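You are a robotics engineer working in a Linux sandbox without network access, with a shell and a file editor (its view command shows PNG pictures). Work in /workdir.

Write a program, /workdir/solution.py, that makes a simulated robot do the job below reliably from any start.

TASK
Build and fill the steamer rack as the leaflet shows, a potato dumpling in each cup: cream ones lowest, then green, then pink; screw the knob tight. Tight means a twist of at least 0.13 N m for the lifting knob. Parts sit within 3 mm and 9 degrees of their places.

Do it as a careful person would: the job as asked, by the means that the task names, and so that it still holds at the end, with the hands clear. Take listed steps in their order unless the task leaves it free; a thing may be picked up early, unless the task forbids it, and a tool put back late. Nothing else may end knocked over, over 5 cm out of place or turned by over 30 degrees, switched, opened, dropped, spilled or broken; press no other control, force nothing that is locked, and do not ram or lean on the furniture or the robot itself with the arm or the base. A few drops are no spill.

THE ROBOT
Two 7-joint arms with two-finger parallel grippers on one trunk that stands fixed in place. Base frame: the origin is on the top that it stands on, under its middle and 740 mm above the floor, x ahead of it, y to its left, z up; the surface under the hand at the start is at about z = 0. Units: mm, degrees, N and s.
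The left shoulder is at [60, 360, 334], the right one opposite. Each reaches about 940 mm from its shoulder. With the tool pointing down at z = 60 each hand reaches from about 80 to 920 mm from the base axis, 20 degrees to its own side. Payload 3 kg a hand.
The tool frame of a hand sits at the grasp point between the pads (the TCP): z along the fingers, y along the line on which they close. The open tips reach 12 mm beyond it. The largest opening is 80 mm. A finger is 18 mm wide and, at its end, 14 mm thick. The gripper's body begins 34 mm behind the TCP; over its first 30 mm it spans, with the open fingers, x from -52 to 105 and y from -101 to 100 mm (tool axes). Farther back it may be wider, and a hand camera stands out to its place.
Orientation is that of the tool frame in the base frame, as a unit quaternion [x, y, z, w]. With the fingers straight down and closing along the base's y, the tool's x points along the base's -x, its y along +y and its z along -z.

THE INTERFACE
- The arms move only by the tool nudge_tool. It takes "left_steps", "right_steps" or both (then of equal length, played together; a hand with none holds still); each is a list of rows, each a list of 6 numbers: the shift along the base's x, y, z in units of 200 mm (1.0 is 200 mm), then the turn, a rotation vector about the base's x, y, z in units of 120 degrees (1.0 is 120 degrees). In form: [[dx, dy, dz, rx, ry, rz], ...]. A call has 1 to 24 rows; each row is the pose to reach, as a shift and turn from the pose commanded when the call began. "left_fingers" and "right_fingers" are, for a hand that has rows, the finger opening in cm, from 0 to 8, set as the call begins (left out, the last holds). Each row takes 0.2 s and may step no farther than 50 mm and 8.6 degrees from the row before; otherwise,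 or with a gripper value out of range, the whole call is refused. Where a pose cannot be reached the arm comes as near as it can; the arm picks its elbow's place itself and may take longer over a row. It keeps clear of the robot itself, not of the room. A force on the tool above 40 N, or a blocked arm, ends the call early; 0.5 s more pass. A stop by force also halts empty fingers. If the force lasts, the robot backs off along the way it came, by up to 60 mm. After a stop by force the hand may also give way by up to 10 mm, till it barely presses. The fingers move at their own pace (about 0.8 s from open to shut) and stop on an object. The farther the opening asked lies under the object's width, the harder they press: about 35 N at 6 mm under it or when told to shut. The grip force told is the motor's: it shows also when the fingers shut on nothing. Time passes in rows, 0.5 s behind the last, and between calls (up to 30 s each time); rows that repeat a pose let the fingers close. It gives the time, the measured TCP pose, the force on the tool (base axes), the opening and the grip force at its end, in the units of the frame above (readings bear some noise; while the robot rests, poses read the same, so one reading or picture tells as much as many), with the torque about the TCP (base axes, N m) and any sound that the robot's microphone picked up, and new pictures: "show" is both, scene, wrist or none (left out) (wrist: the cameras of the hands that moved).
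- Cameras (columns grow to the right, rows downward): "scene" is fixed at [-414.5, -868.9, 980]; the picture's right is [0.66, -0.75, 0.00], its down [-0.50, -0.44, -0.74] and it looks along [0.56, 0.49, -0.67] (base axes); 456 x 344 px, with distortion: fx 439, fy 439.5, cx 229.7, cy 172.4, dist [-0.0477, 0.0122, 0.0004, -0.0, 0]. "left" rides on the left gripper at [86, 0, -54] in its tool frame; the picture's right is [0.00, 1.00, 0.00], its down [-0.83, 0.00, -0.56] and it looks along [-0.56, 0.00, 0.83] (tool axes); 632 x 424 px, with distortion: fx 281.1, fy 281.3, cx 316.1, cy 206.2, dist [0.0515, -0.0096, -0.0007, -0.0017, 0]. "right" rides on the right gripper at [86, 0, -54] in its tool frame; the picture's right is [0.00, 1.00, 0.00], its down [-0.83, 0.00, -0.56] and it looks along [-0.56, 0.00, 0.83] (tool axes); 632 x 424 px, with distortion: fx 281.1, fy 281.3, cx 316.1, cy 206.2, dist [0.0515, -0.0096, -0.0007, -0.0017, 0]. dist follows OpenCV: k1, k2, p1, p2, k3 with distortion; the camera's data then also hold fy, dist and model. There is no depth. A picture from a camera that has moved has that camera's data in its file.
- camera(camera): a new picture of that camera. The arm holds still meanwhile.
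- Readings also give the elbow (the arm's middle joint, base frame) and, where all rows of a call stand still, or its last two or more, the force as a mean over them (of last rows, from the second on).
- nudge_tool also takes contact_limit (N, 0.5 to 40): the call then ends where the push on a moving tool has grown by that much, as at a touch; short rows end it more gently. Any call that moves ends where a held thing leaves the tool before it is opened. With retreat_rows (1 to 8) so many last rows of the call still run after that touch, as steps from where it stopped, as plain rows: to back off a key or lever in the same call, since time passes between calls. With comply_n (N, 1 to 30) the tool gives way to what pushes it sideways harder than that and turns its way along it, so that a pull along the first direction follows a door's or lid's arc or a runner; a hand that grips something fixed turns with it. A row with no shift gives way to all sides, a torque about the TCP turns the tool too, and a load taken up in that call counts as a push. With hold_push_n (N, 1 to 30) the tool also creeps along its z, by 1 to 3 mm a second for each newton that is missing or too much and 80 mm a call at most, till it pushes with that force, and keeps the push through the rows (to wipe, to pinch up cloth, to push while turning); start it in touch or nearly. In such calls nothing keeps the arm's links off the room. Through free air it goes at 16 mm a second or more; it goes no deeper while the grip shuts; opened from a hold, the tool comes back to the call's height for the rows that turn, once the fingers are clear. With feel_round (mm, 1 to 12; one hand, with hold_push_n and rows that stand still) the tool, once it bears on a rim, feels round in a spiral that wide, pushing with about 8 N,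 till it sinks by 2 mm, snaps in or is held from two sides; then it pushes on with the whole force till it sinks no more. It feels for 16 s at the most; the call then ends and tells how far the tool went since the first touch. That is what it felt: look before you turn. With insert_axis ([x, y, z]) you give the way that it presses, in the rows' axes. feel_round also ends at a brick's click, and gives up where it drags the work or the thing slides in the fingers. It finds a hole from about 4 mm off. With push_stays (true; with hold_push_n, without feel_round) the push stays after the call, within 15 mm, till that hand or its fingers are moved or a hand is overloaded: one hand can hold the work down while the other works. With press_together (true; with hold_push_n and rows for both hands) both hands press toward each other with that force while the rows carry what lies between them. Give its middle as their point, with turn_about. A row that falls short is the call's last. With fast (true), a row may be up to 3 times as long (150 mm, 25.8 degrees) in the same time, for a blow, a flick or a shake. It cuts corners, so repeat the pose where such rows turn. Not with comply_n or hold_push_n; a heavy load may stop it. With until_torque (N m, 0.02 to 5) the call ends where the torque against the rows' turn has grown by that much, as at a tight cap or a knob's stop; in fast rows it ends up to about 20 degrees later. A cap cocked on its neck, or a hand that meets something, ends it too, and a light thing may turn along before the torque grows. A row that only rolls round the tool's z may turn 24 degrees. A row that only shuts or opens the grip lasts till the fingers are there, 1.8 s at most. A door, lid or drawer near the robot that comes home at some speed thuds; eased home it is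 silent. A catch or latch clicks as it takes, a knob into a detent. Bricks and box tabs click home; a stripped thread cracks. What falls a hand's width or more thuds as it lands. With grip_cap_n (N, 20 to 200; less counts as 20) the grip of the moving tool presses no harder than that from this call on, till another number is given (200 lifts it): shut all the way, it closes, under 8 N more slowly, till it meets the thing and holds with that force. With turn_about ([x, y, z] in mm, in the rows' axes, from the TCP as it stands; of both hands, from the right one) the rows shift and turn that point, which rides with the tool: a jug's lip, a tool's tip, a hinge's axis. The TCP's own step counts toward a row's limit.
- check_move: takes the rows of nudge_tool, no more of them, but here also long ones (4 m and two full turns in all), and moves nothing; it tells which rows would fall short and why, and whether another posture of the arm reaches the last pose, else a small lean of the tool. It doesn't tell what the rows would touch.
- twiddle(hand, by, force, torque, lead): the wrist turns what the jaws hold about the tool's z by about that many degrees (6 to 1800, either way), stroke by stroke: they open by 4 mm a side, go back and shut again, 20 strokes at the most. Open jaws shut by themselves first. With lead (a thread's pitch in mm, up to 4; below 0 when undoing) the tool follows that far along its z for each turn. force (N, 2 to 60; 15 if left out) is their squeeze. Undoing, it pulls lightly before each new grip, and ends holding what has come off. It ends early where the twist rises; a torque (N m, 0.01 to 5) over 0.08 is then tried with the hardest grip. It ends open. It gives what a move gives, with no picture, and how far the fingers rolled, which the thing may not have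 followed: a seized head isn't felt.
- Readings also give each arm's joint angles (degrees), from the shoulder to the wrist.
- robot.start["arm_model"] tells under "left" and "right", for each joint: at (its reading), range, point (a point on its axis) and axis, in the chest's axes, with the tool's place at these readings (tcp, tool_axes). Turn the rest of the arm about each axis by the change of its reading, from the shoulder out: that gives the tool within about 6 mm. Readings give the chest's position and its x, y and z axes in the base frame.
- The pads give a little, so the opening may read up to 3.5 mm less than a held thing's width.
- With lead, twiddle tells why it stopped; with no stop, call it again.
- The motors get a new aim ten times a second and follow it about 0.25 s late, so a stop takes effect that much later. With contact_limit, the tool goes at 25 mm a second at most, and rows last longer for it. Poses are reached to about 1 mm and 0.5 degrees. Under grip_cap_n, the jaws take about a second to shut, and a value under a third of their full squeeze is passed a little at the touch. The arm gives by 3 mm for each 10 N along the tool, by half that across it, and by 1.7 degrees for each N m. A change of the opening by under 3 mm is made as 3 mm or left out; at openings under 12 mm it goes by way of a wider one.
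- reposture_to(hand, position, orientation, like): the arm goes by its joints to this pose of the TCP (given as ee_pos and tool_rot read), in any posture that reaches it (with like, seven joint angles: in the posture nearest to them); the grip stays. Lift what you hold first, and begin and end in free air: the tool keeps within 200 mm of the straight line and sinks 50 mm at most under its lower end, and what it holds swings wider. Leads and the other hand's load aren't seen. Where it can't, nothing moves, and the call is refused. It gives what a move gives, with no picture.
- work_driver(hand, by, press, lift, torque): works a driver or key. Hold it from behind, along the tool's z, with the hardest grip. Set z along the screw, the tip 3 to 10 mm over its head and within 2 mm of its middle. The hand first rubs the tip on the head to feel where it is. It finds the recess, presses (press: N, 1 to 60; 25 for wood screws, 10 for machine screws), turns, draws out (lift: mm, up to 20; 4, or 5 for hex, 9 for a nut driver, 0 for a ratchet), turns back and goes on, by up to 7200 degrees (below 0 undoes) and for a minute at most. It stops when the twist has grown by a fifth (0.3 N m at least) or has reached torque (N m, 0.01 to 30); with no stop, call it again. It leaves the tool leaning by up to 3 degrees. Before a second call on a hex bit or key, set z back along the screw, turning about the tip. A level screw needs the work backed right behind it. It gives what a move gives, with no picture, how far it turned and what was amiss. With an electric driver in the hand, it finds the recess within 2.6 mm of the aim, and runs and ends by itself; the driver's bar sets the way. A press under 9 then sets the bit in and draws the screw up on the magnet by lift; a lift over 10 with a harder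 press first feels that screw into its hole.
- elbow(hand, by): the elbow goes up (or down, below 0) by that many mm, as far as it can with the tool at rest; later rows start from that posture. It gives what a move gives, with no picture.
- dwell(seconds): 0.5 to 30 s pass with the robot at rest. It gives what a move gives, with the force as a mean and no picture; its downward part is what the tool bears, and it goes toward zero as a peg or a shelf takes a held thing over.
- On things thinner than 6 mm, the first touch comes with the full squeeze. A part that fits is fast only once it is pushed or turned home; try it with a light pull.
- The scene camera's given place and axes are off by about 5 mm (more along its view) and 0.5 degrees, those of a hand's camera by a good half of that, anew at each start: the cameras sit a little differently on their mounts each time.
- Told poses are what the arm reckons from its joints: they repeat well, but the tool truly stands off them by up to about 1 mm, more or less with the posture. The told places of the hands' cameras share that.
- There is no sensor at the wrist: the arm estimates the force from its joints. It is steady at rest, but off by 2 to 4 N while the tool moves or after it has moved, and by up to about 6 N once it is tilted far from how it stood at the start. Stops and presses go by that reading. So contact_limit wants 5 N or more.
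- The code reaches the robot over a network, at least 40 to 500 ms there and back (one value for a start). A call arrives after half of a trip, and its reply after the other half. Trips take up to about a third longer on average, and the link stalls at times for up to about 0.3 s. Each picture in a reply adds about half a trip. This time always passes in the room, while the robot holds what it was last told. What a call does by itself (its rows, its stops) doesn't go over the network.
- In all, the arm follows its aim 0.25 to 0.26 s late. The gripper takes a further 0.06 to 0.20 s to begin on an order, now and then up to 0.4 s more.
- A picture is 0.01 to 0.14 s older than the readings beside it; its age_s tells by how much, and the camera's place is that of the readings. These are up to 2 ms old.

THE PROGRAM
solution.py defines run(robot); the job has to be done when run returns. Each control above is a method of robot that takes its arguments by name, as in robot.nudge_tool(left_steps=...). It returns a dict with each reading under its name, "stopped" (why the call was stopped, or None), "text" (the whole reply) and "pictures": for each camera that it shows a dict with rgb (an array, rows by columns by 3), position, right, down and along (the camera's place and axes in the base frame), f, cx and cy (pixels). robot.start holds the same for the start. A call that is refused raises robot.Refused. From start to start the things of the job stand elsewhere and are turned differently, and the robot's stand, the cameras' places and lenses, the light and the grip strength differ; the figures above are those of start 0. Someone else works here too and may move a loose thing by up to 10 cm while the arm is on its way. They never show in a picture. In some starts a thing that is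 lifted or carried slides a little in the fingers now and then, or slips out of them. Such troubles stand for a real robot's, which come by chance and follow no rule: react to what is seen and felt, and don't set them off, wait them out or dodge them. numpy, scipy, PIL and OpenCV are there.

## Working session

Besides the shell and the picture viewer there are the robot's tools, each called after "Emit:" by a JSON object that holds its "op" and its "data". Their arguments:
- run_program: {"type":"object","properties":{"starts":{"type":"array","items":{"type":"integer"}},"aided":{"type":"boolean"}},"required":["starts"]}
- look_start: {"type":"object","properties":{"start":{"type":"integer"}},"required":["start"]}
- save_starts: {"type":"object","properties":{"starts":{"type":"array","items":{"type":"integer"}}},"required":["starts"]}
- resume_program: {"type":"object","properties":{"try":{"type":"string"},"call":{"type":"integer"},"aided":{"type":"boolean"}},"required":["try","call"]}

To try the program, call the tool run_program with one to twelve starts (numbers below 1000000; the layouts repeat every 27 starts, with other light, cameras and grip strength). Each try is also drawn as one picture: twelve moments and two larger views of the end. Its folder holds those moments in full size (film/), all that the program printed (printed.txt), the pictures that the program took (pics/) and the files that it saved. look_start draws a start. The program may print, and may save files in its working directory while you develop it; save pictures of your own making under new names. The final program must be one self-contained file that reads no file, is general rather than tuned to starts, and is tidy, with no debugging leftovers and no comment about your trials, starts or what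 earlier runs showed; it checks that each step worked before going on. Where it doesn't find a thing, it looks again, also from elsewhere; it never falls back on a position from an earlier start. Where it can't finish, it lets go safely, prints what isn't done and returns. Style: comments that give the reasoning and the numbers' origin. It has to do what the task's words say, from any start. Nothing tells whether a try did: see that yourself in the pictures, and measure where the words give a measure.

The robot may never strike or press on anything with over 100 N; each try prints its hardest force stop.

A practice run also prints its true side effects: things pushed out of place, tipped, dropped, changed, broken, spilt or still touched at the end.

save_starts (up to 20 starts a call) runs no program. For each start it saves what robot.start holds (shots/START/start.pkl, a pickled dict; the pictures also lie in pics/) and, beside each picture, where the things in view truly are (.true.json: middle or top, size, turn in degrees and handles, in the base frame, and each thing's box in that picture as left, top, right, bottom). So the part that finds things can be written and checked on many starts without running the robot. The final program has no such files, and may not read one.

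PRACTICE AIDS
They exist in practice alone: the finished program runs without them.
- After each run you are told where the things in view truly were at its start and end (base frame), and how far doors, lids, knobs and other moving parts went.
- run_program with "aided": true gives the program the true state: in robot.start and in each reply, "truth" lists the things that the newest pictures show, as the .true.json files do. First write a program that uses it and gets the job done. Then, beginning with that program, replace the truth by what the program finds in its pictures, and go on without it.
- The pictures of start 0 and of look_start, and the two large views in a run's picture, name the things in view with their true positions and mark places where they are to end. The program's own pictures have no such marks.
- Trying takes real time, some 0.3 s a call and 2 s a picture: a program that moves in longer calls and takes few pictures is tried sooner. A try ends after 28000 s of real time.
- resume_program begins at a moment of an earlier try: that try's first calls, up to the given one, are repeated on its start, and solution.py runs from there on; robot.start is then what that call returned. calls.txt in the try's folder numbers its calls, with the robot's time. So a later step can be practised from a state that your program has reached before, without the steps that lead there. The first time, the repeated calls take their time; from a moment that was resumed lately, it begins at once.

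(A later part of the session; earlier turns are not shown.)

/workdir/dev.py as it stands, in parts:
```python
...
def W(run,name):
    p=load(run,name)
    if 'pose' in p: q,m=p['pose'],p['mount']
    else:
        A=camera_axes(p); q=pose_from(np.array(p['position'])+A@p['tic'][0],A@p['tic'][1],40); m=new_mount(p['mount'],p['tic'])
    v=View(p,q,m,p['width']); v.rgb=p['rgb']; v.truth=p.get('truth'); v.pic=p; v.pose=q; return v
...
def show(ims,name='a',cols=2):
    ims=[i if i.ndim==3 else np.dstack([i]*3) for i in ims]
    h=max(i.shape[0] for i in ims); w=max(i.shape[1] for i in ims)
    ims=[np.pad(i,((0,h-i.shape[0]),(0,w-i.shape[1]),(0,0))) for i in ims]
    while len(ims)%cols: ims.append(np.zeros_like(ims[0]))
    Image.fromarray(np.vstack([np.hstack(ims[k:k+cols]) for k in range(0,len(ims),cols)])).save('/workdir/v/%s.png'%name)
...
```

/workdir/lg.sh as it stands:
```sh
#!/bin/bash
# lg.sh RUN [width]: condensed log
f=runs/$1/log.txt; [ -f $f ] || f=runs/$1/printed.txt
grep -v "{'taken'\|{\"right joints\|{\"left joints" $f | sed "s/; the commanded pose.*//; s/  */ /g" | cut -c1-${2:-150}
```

Emit:
{"op": "run_program", "data": {"starts": [112,113,122,127,128,124,109,111,115,119,134,132], "aided": true}}

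```text
start 112: the program ran to its end; ended at 1450 s after 875 calls; force stops 0; side effects: none; picture: runs/043_start112/film.png
truly, at the start (base frame, mm): steamer foot middle [338.0, -215.0, 94.0], turned -77.0 degrees; plain dumpling middle [261.0, -599.0, 25.0], turned -76.0 degrees; plain dumpling middle [400.0, -563.0, 25.0], turned -76.0 degrees; plain dumpling middle [331.0, -581.0, 25.0], turned -76.0 degrees; plain dumpling middle [227.0, -467.0, 25.0], turned -76.0 degrees; steamer tray middle [275.0, -20.0, 9.0], turned -82.0 degrees; spacer tube middle [180.0, -158.0, 14.0], turned -94.0 degrees; spinach dumpling middle [383.0, -497.0, 25.0], turned -76.0 degrees; spinach dumpling middle [349.0, -366.0, 25.0], turned -76.0 degrees; spinach dumpling middle [244.0, -533.0, 25.0], turned -76.0 degrees; spinach dumpling middle [314.0, -515.0, 25.0], turned -76.0 degrees; steamer tray middle [465.0, -17.0, 9.0], turned -100.0 degrees; spacer tube middle [223.0, -156.0, 14.0], turned -100.0 degrees; beet dumpling middle [297.0, -449.0, 25.0], turned -76.0 degrees; beet dumpling middle [366.0, -431.0, 25.0], turned -76.0 degrees; beet dumpling middle [210.0, -402.0, 25.0], turned -76.0 degrees
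truly, at the end (base frame, mm): steamer foot middle [371.0, -188.0, 94.0], turned -61.0 degrees; plain dumpling middle [359.0, -233.0, 41.0], turned -121.0 degrees; plain dumpling middle [326.0, -175.0, 41.0], turned 81.0 degrees; steamer tray middle [371.0, -188.0, 33.0], turned -151.0 degrees; spinach dumpling middle [327.0, -176.0, 87.0], turned 0.0 degrees; spinach dumpling middle [360.0, -233.0, 87.0], turned -101.0 degrees; steamer tray middle [371.0, -188.0, 79.0], turned -150.0 degrees; beet dumpling middle [415.0, -200.0, 133.0], turned -47.0 degrees; beet dumpling middle [358.0, -234.0, 133.0], turned -137.0 degrees; beet dumpling middle [327.0, -176.0, 133.0], turned 53.0 degrees; steamer tray middle [371.0, -188.0, 125.0], turned -61.0 degrees; drip cover middle [371.0, -188.0, 169.0], turned -150.0 degrees; lifting knob middle [371.0, -188.0, 190.0], turned -169.0 degrees; steamer leaflet middle [698.0, -146.0, 133.0], turned -88.0 degrees
Looking again: a move was cut short: stopped in row 13 (right hand): the held thing left the tool; the co
Looking again: the cream dumpling is not in the fingers as it was
Looking again: a move was cut short: stopped in row 3 (right hand): the held thing left the tool; the com
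Looking again: a move was cut short: stopped in row 6 (right hand): the held thing left the tool; the com

start 113: the program ran to its end; ended at 884 s after 771 calls; force stops 0; side effects: none; picture: runs/043_start113/film.png
truly, at the start (base frame, mm): steamer foot middle [328.0, -199.0, 94.0], turned -88.0 degrees; plain dumpling middle [230.0, -583.0, 25.0], turned -92.0 degrees; plain dumpling middle [374.0, -589.0, 25.0], turned -92.0 degrees; plain dumpling middle [302.0, -586.0, 25.0], turned -92.0 degrees; plain dumpling middle [235.0, -448.0, 25.0], turned -92.0 degrees; steamer tray middle [257.0, -28.0, 9.0], turned -86.0 degrees; spacer tube middle [198.0, -143.0, 14.0], turned -112.0 degrees; spinach dumpling middle [376.0, -521.0, 25.0], turned -92.0 degrees; spinach dumpling middle [382.0, -385.0, 25.0], turned -92.0 degrees; spinach dumpling middle [232.0, -516.0, 25.0], turned -92.0 degrees; spinach dumpling middle [304.0, -518.0, 25.0], turned -92.0 degrees; steamer tray middle [460.0, -10.0, 9.0], turned -104.0 degrees; spacer tube middle [177.0, -195.0, 14.0], turned -92.0 degrees; beet dumpling middle [307.0, -450.0, 25.0], turned -92.0 degrees; beet dumpling middle [379.0, -453.0, 25.0], turned -92.0 degrees; beet dumpling middle [238.0, -380.0, 25.0], turned -92.0 degrees
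truly, at the end (base frame, mm): steamer foot middle [371.0, -190.0, 94.0], turned -61.0 degrees; plain dumpling middle [358.0, -234.0, 42.0], turned -133.0 degrees; plain dumpling middle [326.0, -177.0, 42.0], turned 47.0 degrees; plain dumpling middle [416.0, -203.0, 42.0], turned -22.0 degrees; steamer tray middle [371.0, -189.0, 33.0], turned -61.0 degrees; spinach dumpling middle [327.0, -177.0, 88.0], turned 52.0 degrees; spinach dumpling middle [358.0, -235.0, 88.0], turned -137.0 degrees; spinach dumpling middle [416.0, -203.0, 88.0], turned -61.0 degrees; steamer tray middle [371.0, -190.0, 79.0], turned -151.0 degrees; beet dumpling middle [307.0, -450.0, 25.0], turned -92.0 degrees; beet dumpling middle [379.0, -453.0, 25.0], turned -92.0 degrees; beet dumpling middle [238.0, -380.0, 25.0], turned -92.0 degrees; beet dumpling middle [310.0, -383.0, 25.0], turned -92.0 degrees; steamer tray middle [371.0, -189.0, 125.0], turned -61.0 degrees; spacer tube middle [399.0, -304.0, 11.0], turned 35.0 degrees; lifting knob middle [265.0, -5.0, 14.0], turned 12.0 degrees
Looking again: the tube is not in the fingers as it was
Looking again: the tube is not in the fingers as it was
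Looking again: there is no clear way
Looking again: there is no clear way
Looking again: there is no clear way
Looking again: there is no clear way
Looking again: there is no clear way
Looking again: there is no clear way
Looking again: there is no clear way
Not done: the leaflet's steps from the tube on.

start 122: the program ran to its end; ended at 1355 s after 731 calls; force stops 0; side effects: none; picture: runs/043_start122/film.png
truly, at the start (base frame, mm): steamer foot middle [350.0, -215.0, 94.0], turned -62.0 degrees; plain dumpling middle [254.0, -621.0, 25.0], turned -69.0 degrees; plain dumpling middle [388.0, -569.0, 25.0], turned -69.0 degrees; plain dumpling middle [321.0, -595.0, 25.0], turned -69.0 degrees; plain dumpling middle [205.0, -495.0, 25.0], turned -69.0 degrees; steamer tray middle [263.0, -23.0, 9.0], turned -93.0 degrees; spacer tube middle [164.0, -220.0, 14.0], turned -118.0 degrees; spinach dumpling middle [363.0, -505.0, 25.0], turned -69.0 degrees; spinach dumpling middle [314.0, -379.0, 25.0], turned -69.0 degrees; spinach dumpling middle [229.0, -558.0, 25.0], turned -69.0 degrees; spinach dumpling middle [296.0, -532.0, 25.0], turned -69.0 degrees; steamer tray middle [476.0, -12.0, 9.0], turned -95.0 degrees; spacer tube middle [200.0, -137.0, 14.0], turned -111.0 degrees; beet dumpling middle [272.0, -469.0, 25.0], turned -69.0 degrees; beet dumpling middle [339.0, -442.0, 25.0], turned -69.0 degrees; beet dumpling middle [180.0, -432.0, 25.0], turned -69.0 degrees
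truly, at the end (base frame, mm): steamer tray middle [387.0, -201.0, 79.0], turned -153.0 degrees; spinach dumpling middle [342.0, -186.0, 87.0], turned 49.0 degrees; steamer tray middle [387.0, -200.0, 33.0], turned -154.0 degrees; beet dumpling middle [343.0, -185.0, 133.0], turned 55.0 degrees; beet dumpling middle [403.0, -157.0, 133.0], turned -8.0 degrees; steamer tray middle [387.0, -201.0, 125.0], turned -65.0 degrees; drip cover middle [387.0, -200.0, 169.0], turned -155.0 degrees; lifting knob middle [387.0, -200.0, 190.0], turned -40.0 degrees; steamer leaflet middle [706.0, -219.0, 133.0], turned -92.0 degrees

start 127: the program ran to its end; ended at 1390 s after 964 calls; force stops 0; side effects: none; picture: runs/043_start127/film.png
truly, at the start (base frame, mm): steamer foot middle [373.0, -229.0, 94.0], turned -84.0 degrees; plain dumpling middle [250.0, -615.0, 25.0], turned -70.0 degrees; plain dumpling middle [385.0, -566.0, 25.0], turned -70.0 degrees; plain dumpling middle [318.0, -591.0, 25.0], turned -70.0 degrees; plain dumpling middle [203.0, -488.0, 25.0], turned -70.0 degrees; steamer tray middle [246.0, -15.0, 9.0], turned -88.0 degrees; spacer tube middle [242.0, -142.0, 14.0], turned -100.0 degrees; spinach dumpling middle [362.0, -502.0, 25.0], turned -70.0 degrees; spinach dumpling middle [315.0, -374.0, 25.0], turned -70.0 degrees; spinach dumpling middle [227.0, -552.0, 25.0], turned -70.0 degrees; spinach dumpling middle [294.0, -527.0, 25.0], turned -70.0 degrees; steamer tray middle [458.0, -12.0, 9.0], turned -102.0 degrees; spacer tube middle [179.0, -214.0, 14.0], turned -60.0 degrees; beet dumpling middle [271.0, -463.0, 25.0], turned -70.0 degrees; beet dumpling middle [338.0, -438.0, 25.0], turned -70.0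 degrees; beet dumpling middle [180.0, -424.0, 25.0], turned -70.0 degrees
truly, at the end (base frame, mm): steamer foot middle [450.0, -277.0, 94.0], turned -87.0 degrees; plain dumpling middle [418.0, -312.0, 42.0], turned -136.0 degrees; steamer tray middle [450.0, -277.0, 79.0], turned -177.0 degrees; spinach dumpling middle [418.0, -312.0, 88.0], turned -126.0 degrees; steamer tray middle [450.0, -277.0, 33.0], turned -177.0 degrees; beet dumpling middle [415.0, -246.0, 133.0], turned 92.0 degrees; beet dumpling middle [418.0, -312.0, 134.0], turned -141.0 degrees; beet dumpling middle [485.0, -308.0, 134.0], turned -80.0 degrees; steamer tray middle [450.0, -277.0, 125.0], turned -87.0 degrees; drip cover middle [450.0, -277.0, 169.0], turned -178.0 degrees; lifting knob middle [532.0, -333.0, 14.0], turned -89.0 degrees; steamer leaflet middle [671.0, -298.0, 133.0], turned -91.0 degrees
Looking again: the rack has been moved
Looking again: a move was cut short: stopped in row 6 (right hand): the held thing left the tool; the com
Looking again: there is no room to take the knob
Looking again: there is no room to take the knob
Looking again: there is no room to take the knob
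Looking again: there is no room to take the knob
Looking again: there is no room to take the knob
Looking again: there is no room to take the knob
Looking again: there is no room to take the knob
Looking again: there is no room to take the knob
Looking again: there is no room to take the knob
Not done: the leaflet's steps from the knob on.

start 128: the program ran to its end; ended at 1204 s after 696 calls; force stops 0; side effects: none; picture: runs/043_start128/film.png
truly, at the start (base frame, mm): steamer foot middle [386.0, -217.0, 94.0], turned -103.0 degrees; plain dumpling middle [229.0, -582.0, 25.0], turned -93.0 degrees; plain dumpling middle [373.0, -590.0, 25.0], turned -93.0 degrees; plain dumpling middle [301.0, -586.0, 25.0], turned -93.0 degrees; plain dumpling middle [236.0, -446.0, 25.0], turned -93.0 degrees; steamer tray middle [246.0, -22.0, 9.0], turned -93.0 degrees; spacer tube middle [247.0, -149.0, 14.0], turned -72.0 degrees; spinach dumpling middle [376.0, -522.0, 25.0], turned -93.0 degrees; spinach dumpling middle [384.0, -386.0, 25.0], turned -93.0 degrees; spinach dumpling middle [233.0, -514.0, 25.0], turned -93.0 degrees; spinach dumpling middle [305.0, -518.0, 25.0], turned -93.0 degrees; steamer tray middle [473.0, -7.0, 9.0], turned -92.0 degrees; spacer tube middle [217.0, -200.0, 14.0], turned -98.0 degrees; beet dumpling middle [308.0, -450.0, 25.0], turned -93.0 degrees; beet dumpling middle [380.0, -454.0, 25.0], turned -93.0 degrees; beet dumpling middle [240.0, -378.0, 25.0], turned -93.0 degrees
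truly, at the end (base frame, mm): steamer foot middle [406.0, -192.0, 94.0], turned -64.0 degrees; steamer tray middle [406.0, -192.0, 33.0], turned -154.0 degrees; steamer tray middle [406.0, -192.0, 125.0], turned -64.0 degrees; drip cover middle [406.0, -192.0, 169.0], turned -154.0 degrees; lifting knob middle [406.0, -192.0, 190.0], turned 143.0 degrees; steamer leaflet middle [708.0, -94.0, 133.0], turned -90.0 degrees

start 124: the program ran to its end; ended at 1233 s after 742 calls; force stops 0; side effects: none; picture: runs/043_start124/film.png
truly, at the start (base frame, mm): steamer foot middle [321.0, -235.0, 94.0], turned -88.0 degrees; plain dumpling middle [351.0, -601.0, 25.0], turned -101.0 degrees; plain dumpling middle [280.0, -588.0, 25.0], turned -101.0 degrees; plain dumpling middle [235.0, -440.0, 25.0], turned -101.0 degrees; steamer tray middle [226.0, -25.0, 9.0], turned -97.0 degrees; spacer tube middle [223.0, -147.0, 14.0], turned -94.0 degrees; spinach dumpling middle [364.0, -534.0, 25.0], turned -101.0 degrees; spinach dumpling middle [390.0, -401.0, 25.0], turned -101.0 degrees; spinach dumpling middle [223.0, -507.0, 25.0], turned -101.0 degrees; spinach dumpling middle [293.0, -521.0, 25.0], turned -101.0 degrees; steamer tray middle [464.0, -65.0, 9.0], turned -92.0 degrees; spacer tube middle [216.0, -195.0, 14.0], turned -75.0 degrees; beet dumpling middle [306.0, -454.0, 25.0], turned -101.0 degrees; beet dumpling middle [377.0, -468.0, 25.0], turned -101.0 degrees; beet dumpling middle [248.0, -374.0, 25.0], turned -101.0 degrees; beet dumpling middle [319.0, -387.0, 25.0], turned -101.0 degrees
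truly, at the end (base frame, mm): plain dumpling middle [333.0, -209.0, 41.0], turned 30.0 degrees; steamer tray middle [377.0, -225.0, 79.0], turned -64.0 degrees; spinach dumpling middle [333.0, -211.0, 87.0], turned 39.0 degrees; steamer tray middle [377.0, -226.0, 33.0], turned -157.0 degrees; beet dumpling middle [334.0, -208.0, 133.0], turned 7.0 degrees; beet dumpling middle [395.0, -181.0, 133.0], turned -48.0 degrees; steamer tray middle [377.0, -225.0, 125.0], turned -67.0 degrees; drip cover middle [377.0, -226.0, 169.0], turned -157.0 degrees; lifting knob middle [377.0, -225.0, 190.0], turned -140.0 degrees; steamer leaflet middle [684.0, -192.0, 133.0], turned -90.0 degrees

start 109: the program ran to its end; ended at 1480 s after 839 calls; force stops 0; side effects: none; picture: runs/043_start109/film.png
truly, at the start (base frame, mm): steamer foot middle [320.0, -204.0, 94.0], turned -89.0 degrees; plain dumpling middle [379.0, -592.0, 25.0], turned -79.0 degrees; plain dumpling middle [308.0, -606.0, 25.0], turned -79.0 degrees; plain dumpling middle [211.0, -487.0, 25.0], turned -79.0 degrees; steamer tray middle [265.0, -30.0, 9.0], turned -88.0 degrees; spacer tube middle [206.0, -159.0, 14.0], turned -71.0 degrees; spinach dumpling middle [365.0, -526.0, 25.0], turned -79.0 degrees; spinach dumpling middle [339.0, -392.0, 25.0], turned -79.0 degrees; spinach dumpling middle [224.0, -554.0, 25.0], turned -79.0 degrees; spinach dumpling middle [295.0, -540.0, 25.0], turned -79.0 degrees; steamer tray middle [458.0, -23.0, 9.0], turned -98.0 degrees; spacer tube middle [193.0, -208.0, 14.0], turned -89.0 degrees; beet dumpling middle [282.0, -473.0, 25.0], turned -79.0 degrees; beet dumpling middle [352.0, -459.0, 25.0], turned -79.0 degrees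; beet dumpling middle [198.0, -421.0, 25.0], turned -79.0 degrees; beet dumpling middle [268.0, -406.0, 25.0], turned -79.0 degrees
truly, at the end (base frame, mm): steamer foot middle [360.0, -172.0, 94.0], turned -58.0 degrees; plain dumpling middle [316.0, -162.0, 41.0], turned 53.0 degrees; plain dumpling middle [371.0, -127.0, 41.0], turned -38.0 degrees; steamer tray middle [360.0, -172.0, 33.0], turned -149.0 degrees; spinach dumpling middle [371.0, -127.0, 87.0], turned 43.0 degrees; spinach dumpling middle [314.0, -162.0, 87.0], turned 17.0 degrees; steamer tray middle [360.0, -172.0, 79.0], turned -148.0 degrees; beet dumpling middle [371.0, -127.0, 133.0], turned -13.0 degrees; beet dumpling middle [314.0, -162.0, 133.0], turned 53.0 degrees; steamer tray middle [360.0, -172.0, 125.0], turned -58.0 degrees; drip cover middle [361.0, -172.0, 169.0], turned -148.0 degrees; lifting knob middle [360.0, -172.0, 190.0], turned -171.0 degrees; steamer leaflet middle [685.0, -243.0, 133.0], turned -91.0 degrees
Looking again: the hand has no room at the post

start 111: the program ran to its end; ended at 1410 s after 833 calls; force stops 0; side effects: none; picture: runs/043_start111/film.png
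truly, at the start (base frame, mm): steamer foot middle [379.0, -217.0, 94.0], turned -109.0 degrees; plain dumpling middle [255.0, -604.0, 25.0], turned -72.0 degrees; plain dumpling middle [392.0, -561.0, 25.0], turned -72.0 degrees; plain dumpling middle [324.0, -583.0, 25.0], turned -72.0 degrees; plain dumpling middle [214.0, -475.0, 25.0], turned -72.0 degrees; spinach dumpling middle [372.0, -496.0, 25.0], turned -72.0 degrees; spinach dumpling middle [330.0, -366.0, 25.0], turned -72.0 degrees; spinach dumpling middle [235.0, -540.0, 25.0], turned -72.0 degrees; spinach dumpling middle [303.0, -518.0, 25.0], turned -72.0 degrees; steamer tray middle [463.0, -27.0, 9.0], turned -95.0 degrees; beet dumpling middle [282.0, -453.0, 25.0], turned -72.0 degrees; beet dumpling middle [351.0, -431.0, 25.0], turned -72.0 degrees; beet dumpling middle [193.0, -410.0, 25.0], turned -72.0 degrees; beet dumpling middle [262.0, -388.0, 25.0], turned -72.0 degrees; steamer tray middle [243.0, 205.0, 9.0], turned -88.0 degrees; spacer tube middle [243.0, -264.0, 14.0], turned -109.0 degrees
truly, at the end (base frame, mm): steamer foot middle [379.0, -206.0, 94.0], turned -65.0 degrees; plain dumpling middle [366.0, -254.0, 41.0], turned -115.0 degrees; steamer tray middle [379.0, -206.0, 79.0], turned -152.0 degrees; spinach dumpling middle [364.0, -250.0, 87.0], turned -98.0 degrees; steamer tray middle [380.0, -205.0, 33.0], turned -155.0 degrees; beet dumpling middle [334.0, -189.0, 133.0], turned 48.0 degrees; beet dumpling middle [361.0, -249.0, 133.0], turned -121.0 degrees; beet dumpling middle [421.0, -221.0, 133.0], turned -65.0 degrees; steamer tray middle [379.0, -206.0, 125.0], turned -65.0 degrees; drip cover middle [379.0, -206.0, 169.0], turned -155.0 degrees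; lifting knob middle [379.0, -206.0, 190.0], turned -1.0 degrees; steamer leaflet middle [713.0, -262.0, 133.0], turned -91.0 degrees
Looking again: the cream dumpling is not in the fingers as it was

start 115: the program ran to its end; ended at 2314 s after 1423 calls; force stops 0; side effects: none; picture: runs/043_start115/film.png
truly, at the start (base frame, mm): steamer foot middle [393.0, -225.0, 94.0], turned -108.0 degrees; plain dumpling middle [223.0, -590.0, 25.0], turned -101.0 degrees; plain dumpling middle [365.0, -617.0, 25.0], turned -101.0 degrees; plain dumpling middle [294.0, -603.0, 25.0], turned -101.0 degrees; plain dumpling middle [249.0, -456.0, 25.0], turned -101.0 degrees; steamer tray middle [267.0, -36.0, 9.0], turned -89.0 degrees; spacer tube middle [273.0, -258.0, 14.0], turned -66.0 degrees; spinach dumpling middle [378.0, -550.0, 25.0], turned -101.0 degrees; spinach dumpling middle [404.0, -417.0, 25.0], turned -101.0 degrees; spinach dumpling middle [236.0, -523.0, 25.0], turned -101.0 degrees; spinach dumpling middle [307.0, -537.0, 25.0], turned -101.0 degrees; steamer tray middle [455.0, -20.0, 9.0], turned -103.0 degrees; spacer tube middle [221.0, -159.0, 14.0], turned -110.0 degrees; beet dumpling middle [320.0, -470.0, 25.0], turned -101.0 degrees; beet dumpling middle [391.0, -484.0, 25.0], turned -101.0 degrees; beet dumpling middle [262.0, -389.0, 25.0], turned -101.0 degrees
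truly, at the end (base frame, mm): steamer foot middle [402.0, -235.0, 94.0], turned -70.0 degrees; plain dumpling middle [384.0, -279.0, 42.0], turned -142.0 degrees; plain dumpling middle [359.0, -218.0, 42.0], turned 20.0 degrees; plain dumpling middle [447.0, -254.0, 42.0], turned -27.0 degrees; steamer tray middle [402.0, -235.0, 79.0], turned -160.0 degrees; spinach dumpling middle [446.0, -255.0, 88.0], turned -144.0 degrees; spinach dumpling middle [381.0, -277.0, 88.0], turned -134.0 degrees; spinach dumpling middle [360.0, -216.0, 88.0], turned 34.0 degrees; steamer tray middle [402.0, -236.0, 33.0], turned -157.0 degrees; beet dumpling middle [359.0, -215.0, 133.0], turned 7.0 degrees; beet dumpling middle [381.0, -277.0, 134.0], turned 80.0 degrees; beet dumpling middle [444.0, -255.0, 134.0], turned -77.0 degrees; steamer tray middle [401.0, -235.0, 125.0], turned -70.0 degrees; drip cover middle [402.0, -236.0, 169.0], turned -69.0 degrees; lifting knob middle [585.0, -552.0, 14.0], turned -61.0 degrees; steamer leaflet middle [683.0, -137.0, 133.0], turned -89.0 degrees
Looking again: the knob is not where it was
Looking again: the cream dumpling is not where it was
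Looking again: the cream dumpling is not in the fingers as it was
Looking again: the knob is not where it was
Looking again: the pink dumpling is not in the fingers as it was
Looking again: a move was cut short: stopped in row 6 (right hand): the held thing left the tool; the com
Looking again: a move was cut short: stopped in row 4 (right hand): the held thing left the tool; the com
Looking again: the knob is not where it was
Looking again: no loose knob is in sight
Looking again: no loose knob is in sight
Looking again: no loose knob is in sight
Looking again: no loose knob is in sight
Looking again: no loose knob is in sight
Looking again: no loose knob is in sight
Looking again: no loose knob is in sight
Looking again: no loose knob is in sight
Not done: the leaflet's steps from the knob on.

start 119: the program ran to its end; ended at 1414 s after 836 calls; force stops 0; side effects: none; picture: runs/043_start119/film.png
truly, at the start (base frame, mm): steamer foot middle [333.0, -199.0, 94.0], turned -94.0 degrees; plain dumpling middle [241.0, -617.0, 25.0], turned -89.0 degrees; plain dumpling middle [385.0, -615.0, 25.0], turned -89.0 degrees; plain dumpling middle [313.0, -616.0, 25.0], turned -89.0 degrees; plain dumpling middle [239.0, -481.0, 25.0], turned -89.0 degrees; steamer tray middle [257.0, -21.0, 9.0], turned -87.0 degrees; spacer tube middle [188.0, -156.0, 14.0], turned -94.0 degrees; spinach dumpling middle [384.0, -547.0, 25.0], turned -89.0 degrees; spinach dumpling middle [383.0, -411.0, 25.0], turned -89.0 degrees; spinach dumpling middle [240.0, -549.0, 25.0], turned -89.0 degrees; spinach dumpling middle [312.0, -548.0, 25.0], turned -89.0 degrees; steamer tray middle [454.0, -18.0, 9.0], turned -94.0 degrees; spacer tube middle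 [228.0, -169.0, 14.0], turned -97.0 degrees; beet dumpling middle [311.0, -480.0, 25.0], turned -89.0 degrees; beet dumpling middle [383.0, -479.0, 25.0], turned -89.0 degrees; beet dumpling middle [239.0, -413.0, 25.0], turned -89.0 degrees
truly, at the end (base frame, mm): steamer tray middle [362.0, -191.0, 33.0], turned -61.0 degrees; steamer tray middle [361.0, -191.0, 79.0], turned -151.0 degrees; beet dumpling middle [316.0, -178.0, 133.0], turned 22.0 degrees; beet dumpling middle [375.0, -147.0, 133.0], turned -36.0 degrees; steamer tray middle [361.0, -192.0, 125.0], turned -61.0 degrees; drip cover middle [361.0, -192.0, 169.0], turned -150.0 degrees; lifting knob middle [362.0, -192.0, 190.0], turned -117.0 degrees; steamer leaflet middle [689.0, -290.0, 133.0], turned -90.0 degrees
Looking again: the tube is not where it was
Looking again: the stud does not show in the hole

start 134: the program ran to its end; ended at 1702 s after 1182 calls; force stops 0; side effects: none; picture: runs/043_start134/film.png
truly, at the start (base frame, mm): steamer foot middle [329.0, -200.0, 94.0], turned -90.0 degrees; plain dumpling middle [272.0, -580.0, 25.0], turned -70.0 degrees; plain dumpling middle [408.0, -531.0, 25.0], turned -70.0 degrees; plain dumpling middle [340.0, -555.0, 25.0], turned -70.0 degrees; plain dumpling middle [226.0, -453.0, 25.0], turned -70.0 degrees; steamer tray middle [275.0, -20.0, 9.0], turned -82.0 degrees; spinach dumpling middle [384.0, -467.0, 25.0], turned -70.0 degrees; spinach dumpling middle [337.0, -339.0, 25.0], turned -70.0 degrees; spinach dumpling middle [249.0, -517.0, 25.0], turned -70.0 degrees; spinach dumpling middle [317.0, -492.0, 25.0], turned -70.0 degrees; steamer tray middle [460.0, -10.0, 9.0], turned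 -104.0 degrees; spacer tube middle [230.0, -189.0, 14.0], turned -83.0 degrees; beet dumpling middle [293.0, -428.0, 25.0], turned -70.0 degrees; beet dumpling middle [361.0, -403.0, 25.0], turned -70.0 degrees; beet dumpling middle [202.0, -389.0, 25.0], turned -70.0 degrees; beet dumpling middle [270.0, -364.0, 25.0], turned -70.0 degrees
truly, at the end (base frame, mm): steamer foot middle [380.0, -183.0, 94.0], turned -61.0 degrees; plain dumpling middle [367.0, -227.0, 42.0], turned -119.0 degrees; plain dumpling middle [335.0, -170.0, 42.0], turned 51.0 degrees; steamer tray middle [380.0, -183.0, 79.0], turned -150.0 degrees; spinach dumpling middle [335.0, -171.0, 88.0], turned 10.0 degrees; spinach dumpling middle [368.0, -227.0, 88.0], turned -101.0 degrees; steamer tray middle [380.0, -182.0, 33.0], turned -151.0 degrees; beet dumpling middle [366.0, -227.0, 133.0], turned -65.0 degrees; beet dumpling middle [335.0, -170.0, 134.0], turned 53.0 degrees; beet dumpling middle [425.0, -197.0, 134.0], turned -25.0 degrees; steamer tray middle [380.0, -183.0, 125.0], turned -61.0 degrees; drip cover middle [380.0, -183.0, 169.0], turned -150.0 degrees; lifting knob middle [622.0, -564.0, 14.0], turned 152.0 degrees; steamer leaflet middle [691.0, -222.0, 133.0], turned -84.0 degrees
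Looking again: a move was cut short: stopped in row 4 (right hand): the held thing left the tool; the com
Looking again: the pink dumpling is not where it was
Looking again: the knob does not go over the stud
Looking again: a move was cut short: stopped in row 5 (right hand): the held thing left the tool; the com
Looking again: no loose knob is in sight
Looking again: no loose knob is in sight
Looking again: no loose knob is in sight
Looking again: no loose knob is in sight
Looking again: no loose knob is in sight
Looking again: no loose knob is in sight
Looking again: no loose knob is in sight
Not done: the leaflet's steps from the knob on.

start 132: the program ran to its end; ended at 1265 s after 744 calls; force stops 0; side effects: none; picture: runs/043_start132/film.png
truly, at the start (base frame, mm): steamer foot middle [357.0, -237.0, 94.0], turned -95.0 degrees; plain dumpling middle [261.0, -571.0, 25.0], turned -89.0 degrees; plain dumpling middle [405.0, -569.0, 25.0], turned -89.0 degrees; plain dumpling middle [333.0, -570.0, 25.0], turned -89.0 degrees; plain dumpling middle [260.0, -435.0, 25.0], turned -89.0 degrees; steamer tray middle [258.0, -27.0, 9.0], turned -97.0 degrees; spacer tube middle [200.0, -157.0, 14.0], turned -84.0 degrees; spinach dumpling middle [404.0, -501.0, 25.0], turned -89.0 degrees; spinach dumpling middle [403.0, -365.0, 25.0], turned -89.0 degrees; spinach dumpling middle [260.0, -503.0, 25.0], turned -89.0 degrees; spinach dumpling middle [332.0, -502.0, 25.0], turned -89.0 degrees; steamer tray middle [472.0, -6.0, 9.0], turned -88.0 degrees; spacer tube middle [192.0, -218.0, 14.0], turned -93.0 degrees; beet dumpling middle [332.0, -434.0, 25.0], turned -89.0 degrees; beet dumpling middle [404.0, -433.0, 25.0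], turned -89.0 degrees; beet dumpling middle [259.0, -367.0, 25.0], turned -89.0 degrees
truly, at the end (base frame, mm): steamer tray middle [362.0, -193.0, 33.0], turned -151.0 degrees; steamer tray middle [363.0, -193.0, 79.0], turned -150.0 degrees; steamer tray middle [362.0, -193.0, 125.0], turned -60.0 degrees; drip cover middle [362.0, -193.0, 169.0], turned -151.0 degrees; lifting knob middle [362.0, -193.0, 190.0], turned 104.0 degrees; steamer leaflet middle [698.0, -123.0, 133.0], turned -90.0 degrees
```

```bash
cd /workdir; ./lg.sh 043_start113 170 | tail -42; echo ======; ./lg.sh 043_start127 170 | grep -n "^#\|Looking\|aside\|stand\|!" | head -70
```

```text
 grip [167.76 177.54 22. 13.64 -45. 0. ] [0.74 0.06 0.1 ] 24.4 30.7
 in hand [-0.1 0.01 -0.04] [0. 0.03 0.01]
 lowest [ 374.6 -187.86 138.14 29.18 -45.07 0.24] 0
 in hand [0.01 0.01 0.05] [-0.01 -0.09 -0. ]
 in hand [0. 0. 0.05] [ 0.03 -0.08 -0. ]
 stud [array([ 0.32, 0.08, 189. ])] [ 0.33 0.32 176.77]
 in hand [ 0.01 -0.01 -0.1 ] [-0.05 0.13 0.02]
 wiggled None [ -0.47 0.19 167.77] [-1.5 -0.6 0. ]
 lowered None [ 0.23 0.35 116.46] [-1.8 0.3 -0.6]
 seated [ 0.16 0.18 -0.29] 0.12 0.11
# 14 tube call 524 pic 101 t 789.3 cpu 65
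 rings [-0.61 2.62 -1.06] 1.97 0.64
 seen tube [ 339.21 -311.91 28. ] [-0.68 0.22 28. ] 0.0
 grip [ 339.21 -311.91 21. 90. 20. 0. ] [-0.01 0.11 0.3 ] 22.8 30.8
 rings 1.45
Looking again: the tube is not in the fingers as it was
# 15 tube call 538 pic 103 t 809.8 cpu 66
 post [-0.2 0.2 0. ] 0.66
 cups set() set() []
 contrasts [0.56 0.26] 119.72
# 16 tube call 569 pic 111 t 850.6 cpu 71
 rings [ 0.75 2.85 -1.1 ] 1.95 0.57
 seen tube [ 339.19 -310.59 28. ] [-0.15 0.6 28. ] 0.0
 grip [ 339.19 -310.59 21. 70. 20. 0. ] [-0.09 0.39 -0.2 ] 22.8 31.5
 rings 1.32
Looking again: the tube is not in the fingers as it was
# 17 tube call 578 pic 113 t 864.9 cpu 73
Looking again: there is no clear way
# 18 tube call 602 pic 113 t 864.9 cpu 73
Looking again: there is no clear way
# 19 tube call 626 pic 113 t 864.9 cpu 73
Looking again: there is no clear way
# 20 tube call 650 pic 113 t 864.9 cpu 74
Looking again: there is no clear way
# 21 tube call 674 pic 113 t 864.9 cpu 74
Looking again: there is no clear way
# 22 tube call 698 pic 113 t 864.9 cpu 74
Looking again: there is no clear way
# 23 tube call 722 pic 113 t 864.9 cpu 75
Looking again: there is no clear way
# 24 tube call 746 pic 113 t 864.9 cpu 75
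Not done: the leaflet's steps from the tube on.
======
2:# 0 tray call 30 pic 9 t 41.4 cpu 9
3: stand [ 372.65 -228.3 0. ] [ 395.98 -217.38 0. ] 17.14 38.6 [ 372.65 -228.3 168. 95.86 0. 0. ] 7.39
4:Looking again: the rack has been moved
5:# 1 tray call 34 pic 10 t 47.0 cpu 9
7:# 2 tray call 61 pic 19 t 78.1 cpu 16
21:# 3 tube call 101 pic 29 t 132.5 cpu 20
38:# 4 cream call 131 pic 35 t 181.8 cpu 22
49:# 5 cream call 160 pic 40 t 229.7 cpu 28
60:# 6 cream call 185 pic 45 t 271.8 cpu 32
71:# 7 cream call 212 pic 50 t 314.0 cpu 35
83:# 8 tray call 242 pic 56 t 362.9 cpu 38
96:# 9 tube call 281 pic 65 t 421.7 cpu 45
113:# 10 green call 310 pic 71 t 467.4 cpu 47
124:# 11 green call 336 pic 76 t 511.3 cpu 53
135:# 12 green call 360 pic 81 t 551.0 cpu 58
146:# 13 green call 391 pic 86 t 599.5 cpu 62
159:# 14 tray call 430 pic 92 t 660.3 cpu 64
173:# 15 tube call 474 pic 102 t 720.2 cpu 67
190:# 16 pink call 509 pic 108 t 772.1 cpu 68
201:# 17 pink call 536 pic 113 t 814.7 cpu 72
212:# 18 pink call 562 pic 118 t 855.2 cpu 76
223:# 19 pink call 595 pic 123 t 903.8 cpu 78
235:# 20 lid call 627 pic 129 t 952.1 cpu 80
242: ! 651 nudge_tool 982.8 {'stopped': 'stopped in row 6 (right hand): the held thing left the tool
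243:Looking again: a move was cut short: stopped in row 6 (right hand): the held thing left the tool
244:# 21 lid call 651 pic 134 t 982.8 cpu 82
248:# 22 lid call 685 pic 145 t 1025.3 cpu 92
265:# 23 knob call 721 pic 154 t 1072.2 cpu 95
266:Looking again: there is no room to take the knob
267:# 24 knob call 722 pic 154 t 1074.2 cpu 95
270:# 25 knob call 756 pic 165 t 1119.6 cpu 109
271:Looking again: there is no room to take the knob
272:# 26 knob call 756 pic 165 t 1119.6 cpu 110
274:# 27 knob call 780 pic 173 t 1150.3 cpu 116
275:Looking again: there is no room to take the knob
276:# 28 knob call 780 pic 173 t 1150.3 cpu 117
279:# 29 knob call 813 pic 184 t 1196.3 cpu 131
280:Looking again: there is no room to take the knob
281:# 30 knob call 813 pic 184 t 1196.3 cpu 131
284:# 31 knob call 847 pic 195 t 1240.4 cpu 143
285:Looking again: there is no room to take the knob
286:# 32 knob call 847 pic 195 t 1240.4 cpu 143
289:# 33 knob call 871 pic 203 t 1268.9 cpu 148
290:Looking again: there is no room to take the knob
291:# 34 knob call 871 pic 203 t 1268.9 cpu 149
294:# 35 knob call 914 pic 217 t 1330.2 cpu 168
295:Looking again: there is no room to take the knob
296:# 36 knob call 914 pic 217 t 1330.2 cpu 168
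299:# 37 knob call 938 pic 225 t 1357.9 cpu 173
300:Looking again: there is no room to take the knob
301:# 38 knob call 938 pic 225 t 1357.9 cpu 173
303:# 39 knob call 962 pic 233 t 1386.0 cpu 178
304:Looking again: there is no room to take the knob
305:# 40 knob call 962 pic 233 t 1386.0 cpu 179
```

```bash
cd /workdir && ./lg.sh 043_start115 190 | grep  "^#\|Looking\|aside\|stand\|!\|knob" | head -75; echo =====;  ./lg.sh 043_start134 190 | grep  "Looking\|aside\|stand\|!\|knob\|felt" | head -40
```

```text
# 0 tray call 39 pic 12 t 66.2 cpu 20
 stand [ 393.26 -225.04 0. ] [ 402.99 -235.16 0. ] 37.84 40.48 [ 393.26 -225.04 168. 72.16 0. 0. ] 8.0
# 1 tray call 58 pic 16 t 94.8 cpu 22
Looking again: the knob is not where it was
# 2 tray call 63 pic 17 t 103.5 cpu 22
# 3 tray call 96 pic 28 t 151.5 cpu 35
 seen knob [ 545.69 -299.46 0. ] [ 3.38 -3.91 0. ] 0.0
 seen knob [ 545.55 -299.36 0. ] [-0.14 0.1 0. ] 0.0
 aside [ 586.23 -551.53 0. ] 120.0 [ 585.45 -551.85 22.6 10.02 23.84 0.01] 11.0
 aside [ 552.4 -446.82 0. ] 81.51 [ 555.17 -450.91 23.58 -54.95 -38.23 -0.38] 11.0
# 4 tube call 179 pic 43 t 289.1 cpu 40
# 5 cream call 209 pic 49 t 343.8 cpu 42
# 6 cream call 246 pic 54 t 414.4 cpu 49
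# 7 cream call 274 pic 59 t 464.3 cpu 54
# 8 cream call 301 pic 64 t 509.4 cpu 57
Looking again: the cream dumpling is not where it was
# 9 cream call 304 pic 65 t 516.2 cpu 59
# 10 cream call 325 pic 72 t 545.7 cpu 65
 ! 340 nudge_tool 575.6 {'heard': 'thud'}
Looking again: the cream dumpling is not in the fingers as it was
# 11 cream call 342 pic 75 t 578.5 cpu 67
# 12 cream call 383 pic 89 t 646.0 cpu 90
# 13 cream call 418 pic 94 t 708.5 cpu 91
# 14 tray call 448 pic 100 t 754.6 cpu 94
Looking again: the knob is not where it was
# 15 tray call 454 pic 101 t 766.9 cpu 95
# 16 tray call 497 pic 115 t 837.8 cpu 115
# 17 tube call 539 pic 124 t 900.4 cpu 118
# 18 green call 572 pic 130 t 957.0 cpu 119
# 19 green call 597 pic 135 t 1002.0 cpu 125
# 20 green call 624 pic 140 t 1048.6 cpu 129
# 21 green call 650 pic 145 t 1091.9 cpu 132
# 22 tray call 679 pic 151 t 1139.1 cpu 134
# 23 tube call 719 pic 161 t 1200.1 cpu 138
# 24 pink call 753 pic 167 t 1257.7 cpu 140
# 25 pink call 781 pic 172 t 1307.9 cpu 145
# 26 pink call 807 pic 177 t 1352.6 cpu 149
# 27 pink call 833 pic 182 t 1394.5 cpu 152
 ! 850 nudge_tool 1426.3 {'heard': 'thud'}
Looking again: the pink dumpling is not in the fingers as it was
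# 28 pink call 851 pic 185 t 1426.3 cpu 153
# 29 pink call 875 pic 193 t 1457.5 cpu 157
# 30 lid call 906 pic 199 t 1512.5 cpu 159
 ! 924 nudge_tool 1536.5 {'stopped': 'stopped in row 6 (right hand): the held thing left the tool
Looking again: a move was cut short: stopped in row 6 (right hand): the held thing left the tool
# 31 lid call 924 pic 203 t 1536.5 cpu 160
# 32 lid call 967 pic 217 t 1604.5 cpu 178
 ! 987 nudge_tool 1629.9 {'stopped': 'stopped in row 4 (right hand): the held thing left the tool
Looking again: a move was cut short: stopped in row 4 (right hand): the held thing left the tool
# 33 lid call 987 pic 222 t 1629.9 cpu 179
# 34 lid call 1030 pic 236 t 1695.5 cpu 197
# 35 knob call 1066 pic 245 t 1749.7 cpu 199
Looking again: the knob is not where it was
# 36 knob call 1072 pic 246 t 1762.7 cpu 199
# 37 knob call 1118 pic 260 t 1837.3 cpu 218
Looking again: no loose knob is in sight
# 38 knob call 1118 pic 260 t 1837.3 cpu 218
# 39 knob call 1161 pic 274 t 1903.7 cpu 236
Looking again: no loose knob is in sight
# 40 knob call 1161 pic 274 t 1903.7 cpu 236
# 41 knob call 1203 pic 288 t 1969.3 cpu 254
Looking again: no loose knob is in sight
# 42 knob call 1203 pic 288 t 1969.3 cpu 254
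# 43 knob call 1247 pic 302 t 2037.9 cpu 272
Looking again: no loose knob is in sight
# 44 knob call 1247 pic 302 t 2037.9 cpu 272
# 45 knob call 1291 pic 316 t 2106.8 cpu 292
Looking again: no loose knob is in sight
# 46 knob call 1291 pic 316 t 2106.8 cpu 292
# 47 knob call 1335 pic 330 t 2175.6 cpu 310
Looking again: no loose knob is in sight
# 48 knob call 1335 pic 330 t 2175.6 cpu 310
# 49 knob call 1377 pic 344 t 2242.1 cpu 329
Looking again: no loose knob is in sight
# 50 knob call 1377 pic 344 t 2242.1 cpu 329
=====
 stand [ 328.9 -199.33 0. ] [ 379.24 -183.04 0. ] 29.27 20.03 [ 328.9 -199.33 168. 89.73 0. 0. ] 5.84
 seen knob [ 522.93 -258.23 0. ] [ 3.16 -2.62 0. ] 0.0
 aside [ 614.42 -561.79 0. ] 101.73 [ 613.37 -562.05 22.4 14.95 12. 0.13] 11.0
 ! 64 nudge_tool 84.3 {'stopped': 'stopped in row 4 (right hand): the held thing left the tool
Looking again: a move was cut short: stopped in row 4 (right hand): the held thing left the tool
 seen knob [ 568.33 -315.07 0. ] [4.95 2.02 0. ] 0.0
 seen knob [ 570.33 -313.05 0. ] [1.99 2.02 0. ] 0.0
 aside [ 614.42 -561.79 0. ] 99.36 [ 613.59 -561.36 20.8 5.04 -0.23 0.04] 11.0
 aside [466. -19.32 0. ] 95.58 [466.19 -18.27 18.72 75.09 -21.87 -0.09] 11.0
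Looking again: the pink dumpling is not where it was
# 24 knob call 798 pic 165 t 1163.8 cpu 116
 seen knob [ 613.62 -563.67 -0. ] [-1.58 -1.64 0. ] 0.0
 knob [ 0.41 0.21 188.7 ]
 ! 818 nudge_tool 1209.0 {'the right tool went since the first touch': [-0.7, -0.4, -0.1]}
 felt [ -0.02 -0.22 188.4 ]
Looking again: the knob does not go over the stud
# 25 knob call 818 pic 167 t 1209.0 cpu 117
# 26 knob call 869 pic 181 t 1282.8 cpu 136
 seen knob [ 613.91 -564.04 -0. ] [-1.57 -0.54 0. ] 0.0
 ! 882 nudge_tool 1300.0 {'stopped': 'stopped in row 5 (right hand): the held thing left the tool
Looking again: a move was cut short: stopped in row 5 (right hand): the held thing left the tool
# 27 knob call 882 pic 183 t 1300.0 cpu 136
# 28 knob call 926 pic 197 t 1360.3 cpu 155
Looking again: no loose knob is in sight
# 29 knob call 926 pic 197 t 1360.3 cpu 155
# 30 knob call 969 pic 211 t 1418.0 cpu 173
Looking again: no loose knob is in sight
# 31 knob call 969 pic 211 t 1418.0 cpu 173
# 32 knob call 1011 pic 225 t 1474.7 cpu 191
Looking again: no loose knob is in sight
# 33 knob call 1011 pic 225 t 1474.7 cpu 191
# 34 knob call 1053 pic 239 t 1530.0 cpu 208
Looking again: no loose knob is in sight
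# 35 knob call 1053 pic 239 t 1530.0 cpu 208
# 36 knob call 1096 pic 253 t 1585.9 cpu 224
Looking again: no loose knob is in sight
# 37 knob call 1096 pic 253 t 1585.9 cpu 224
# 38 knob call 1138 pic 267 t 1642.6 cpu 242
Looking again: no loose knob is in sight
# 39 knob call 1138 pic 267 t 1642.6 cpu 242
```

```bash
cd /workdir && head -c 1500 runs/043_start113/refused.txt | cut -c1-600 | tail -3; tail -2 runs/043_start113/refused.txt | cut -c1-700; cat > t49.py <<'EOF'
exec(open('dev.py').read())
ims=[W('043_start115',n).rgb for n in ('017','101','246')]+[W('043_start134',n).rgb for n in ('166','167')]+[W('043_start113','103').rgb]
show(ims,'a',3)
ims=[W('043_start115',n).rgb for n in ('248','251','254')]+[W('043_start134',n).rgb for n in ('185','188','191')]
show(ims,'b',3)
EOF
python t49.py
```

```text
583 right hand would fall short: row 5, 6, 7, 8, 9, 10, 11, 12, 13, 14, 15, 16, 17, 18, 19 (row 5: joint 6, 7 at its end (1 is at the shoulder); short by 32.0 mm and 0.0 degrees; another posture of the arm reaches the last pose)
584 right hand would fall short: row 5, 6, 7, 8, 9, 10, 11, 12, 13, 14, 15, 16, 17, 18, 19 (row 5: joint 6, 7 at its end (1 is at the shoulder); short by 32.0 mm and 0.0 degrees; another posture of the arm reaches the last pose)
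585 right hand would fall short: row 6, 7, 8, 9, 10, 11, 12, 13, 14, 15, 16, 17 (row 6: joint 6, 7 at its end (1 is at the shoulder); short by 7.0 mm
769 right hand would fall short: row 5, 6, 7, 8, 9, 10, 11, 12, 13, 14, 15, 16, 17, 18 (row 5: joint 6, 7 at its end (1 is at the shoulder); short by 12.0 mm and 0.0 degrees; another posture of the arm reaches the last pose)
770 right hand would fall short: row 5, 6, 7, 8, 9, 10, 11, 12, 13, 14, 15, 16, 17, 18 (row 5: joint 6, 7 at its end (1 is at the shoulder); short by 12.0 mm and 0.0 degrees; another posture of the arm reaches the last pose)
```

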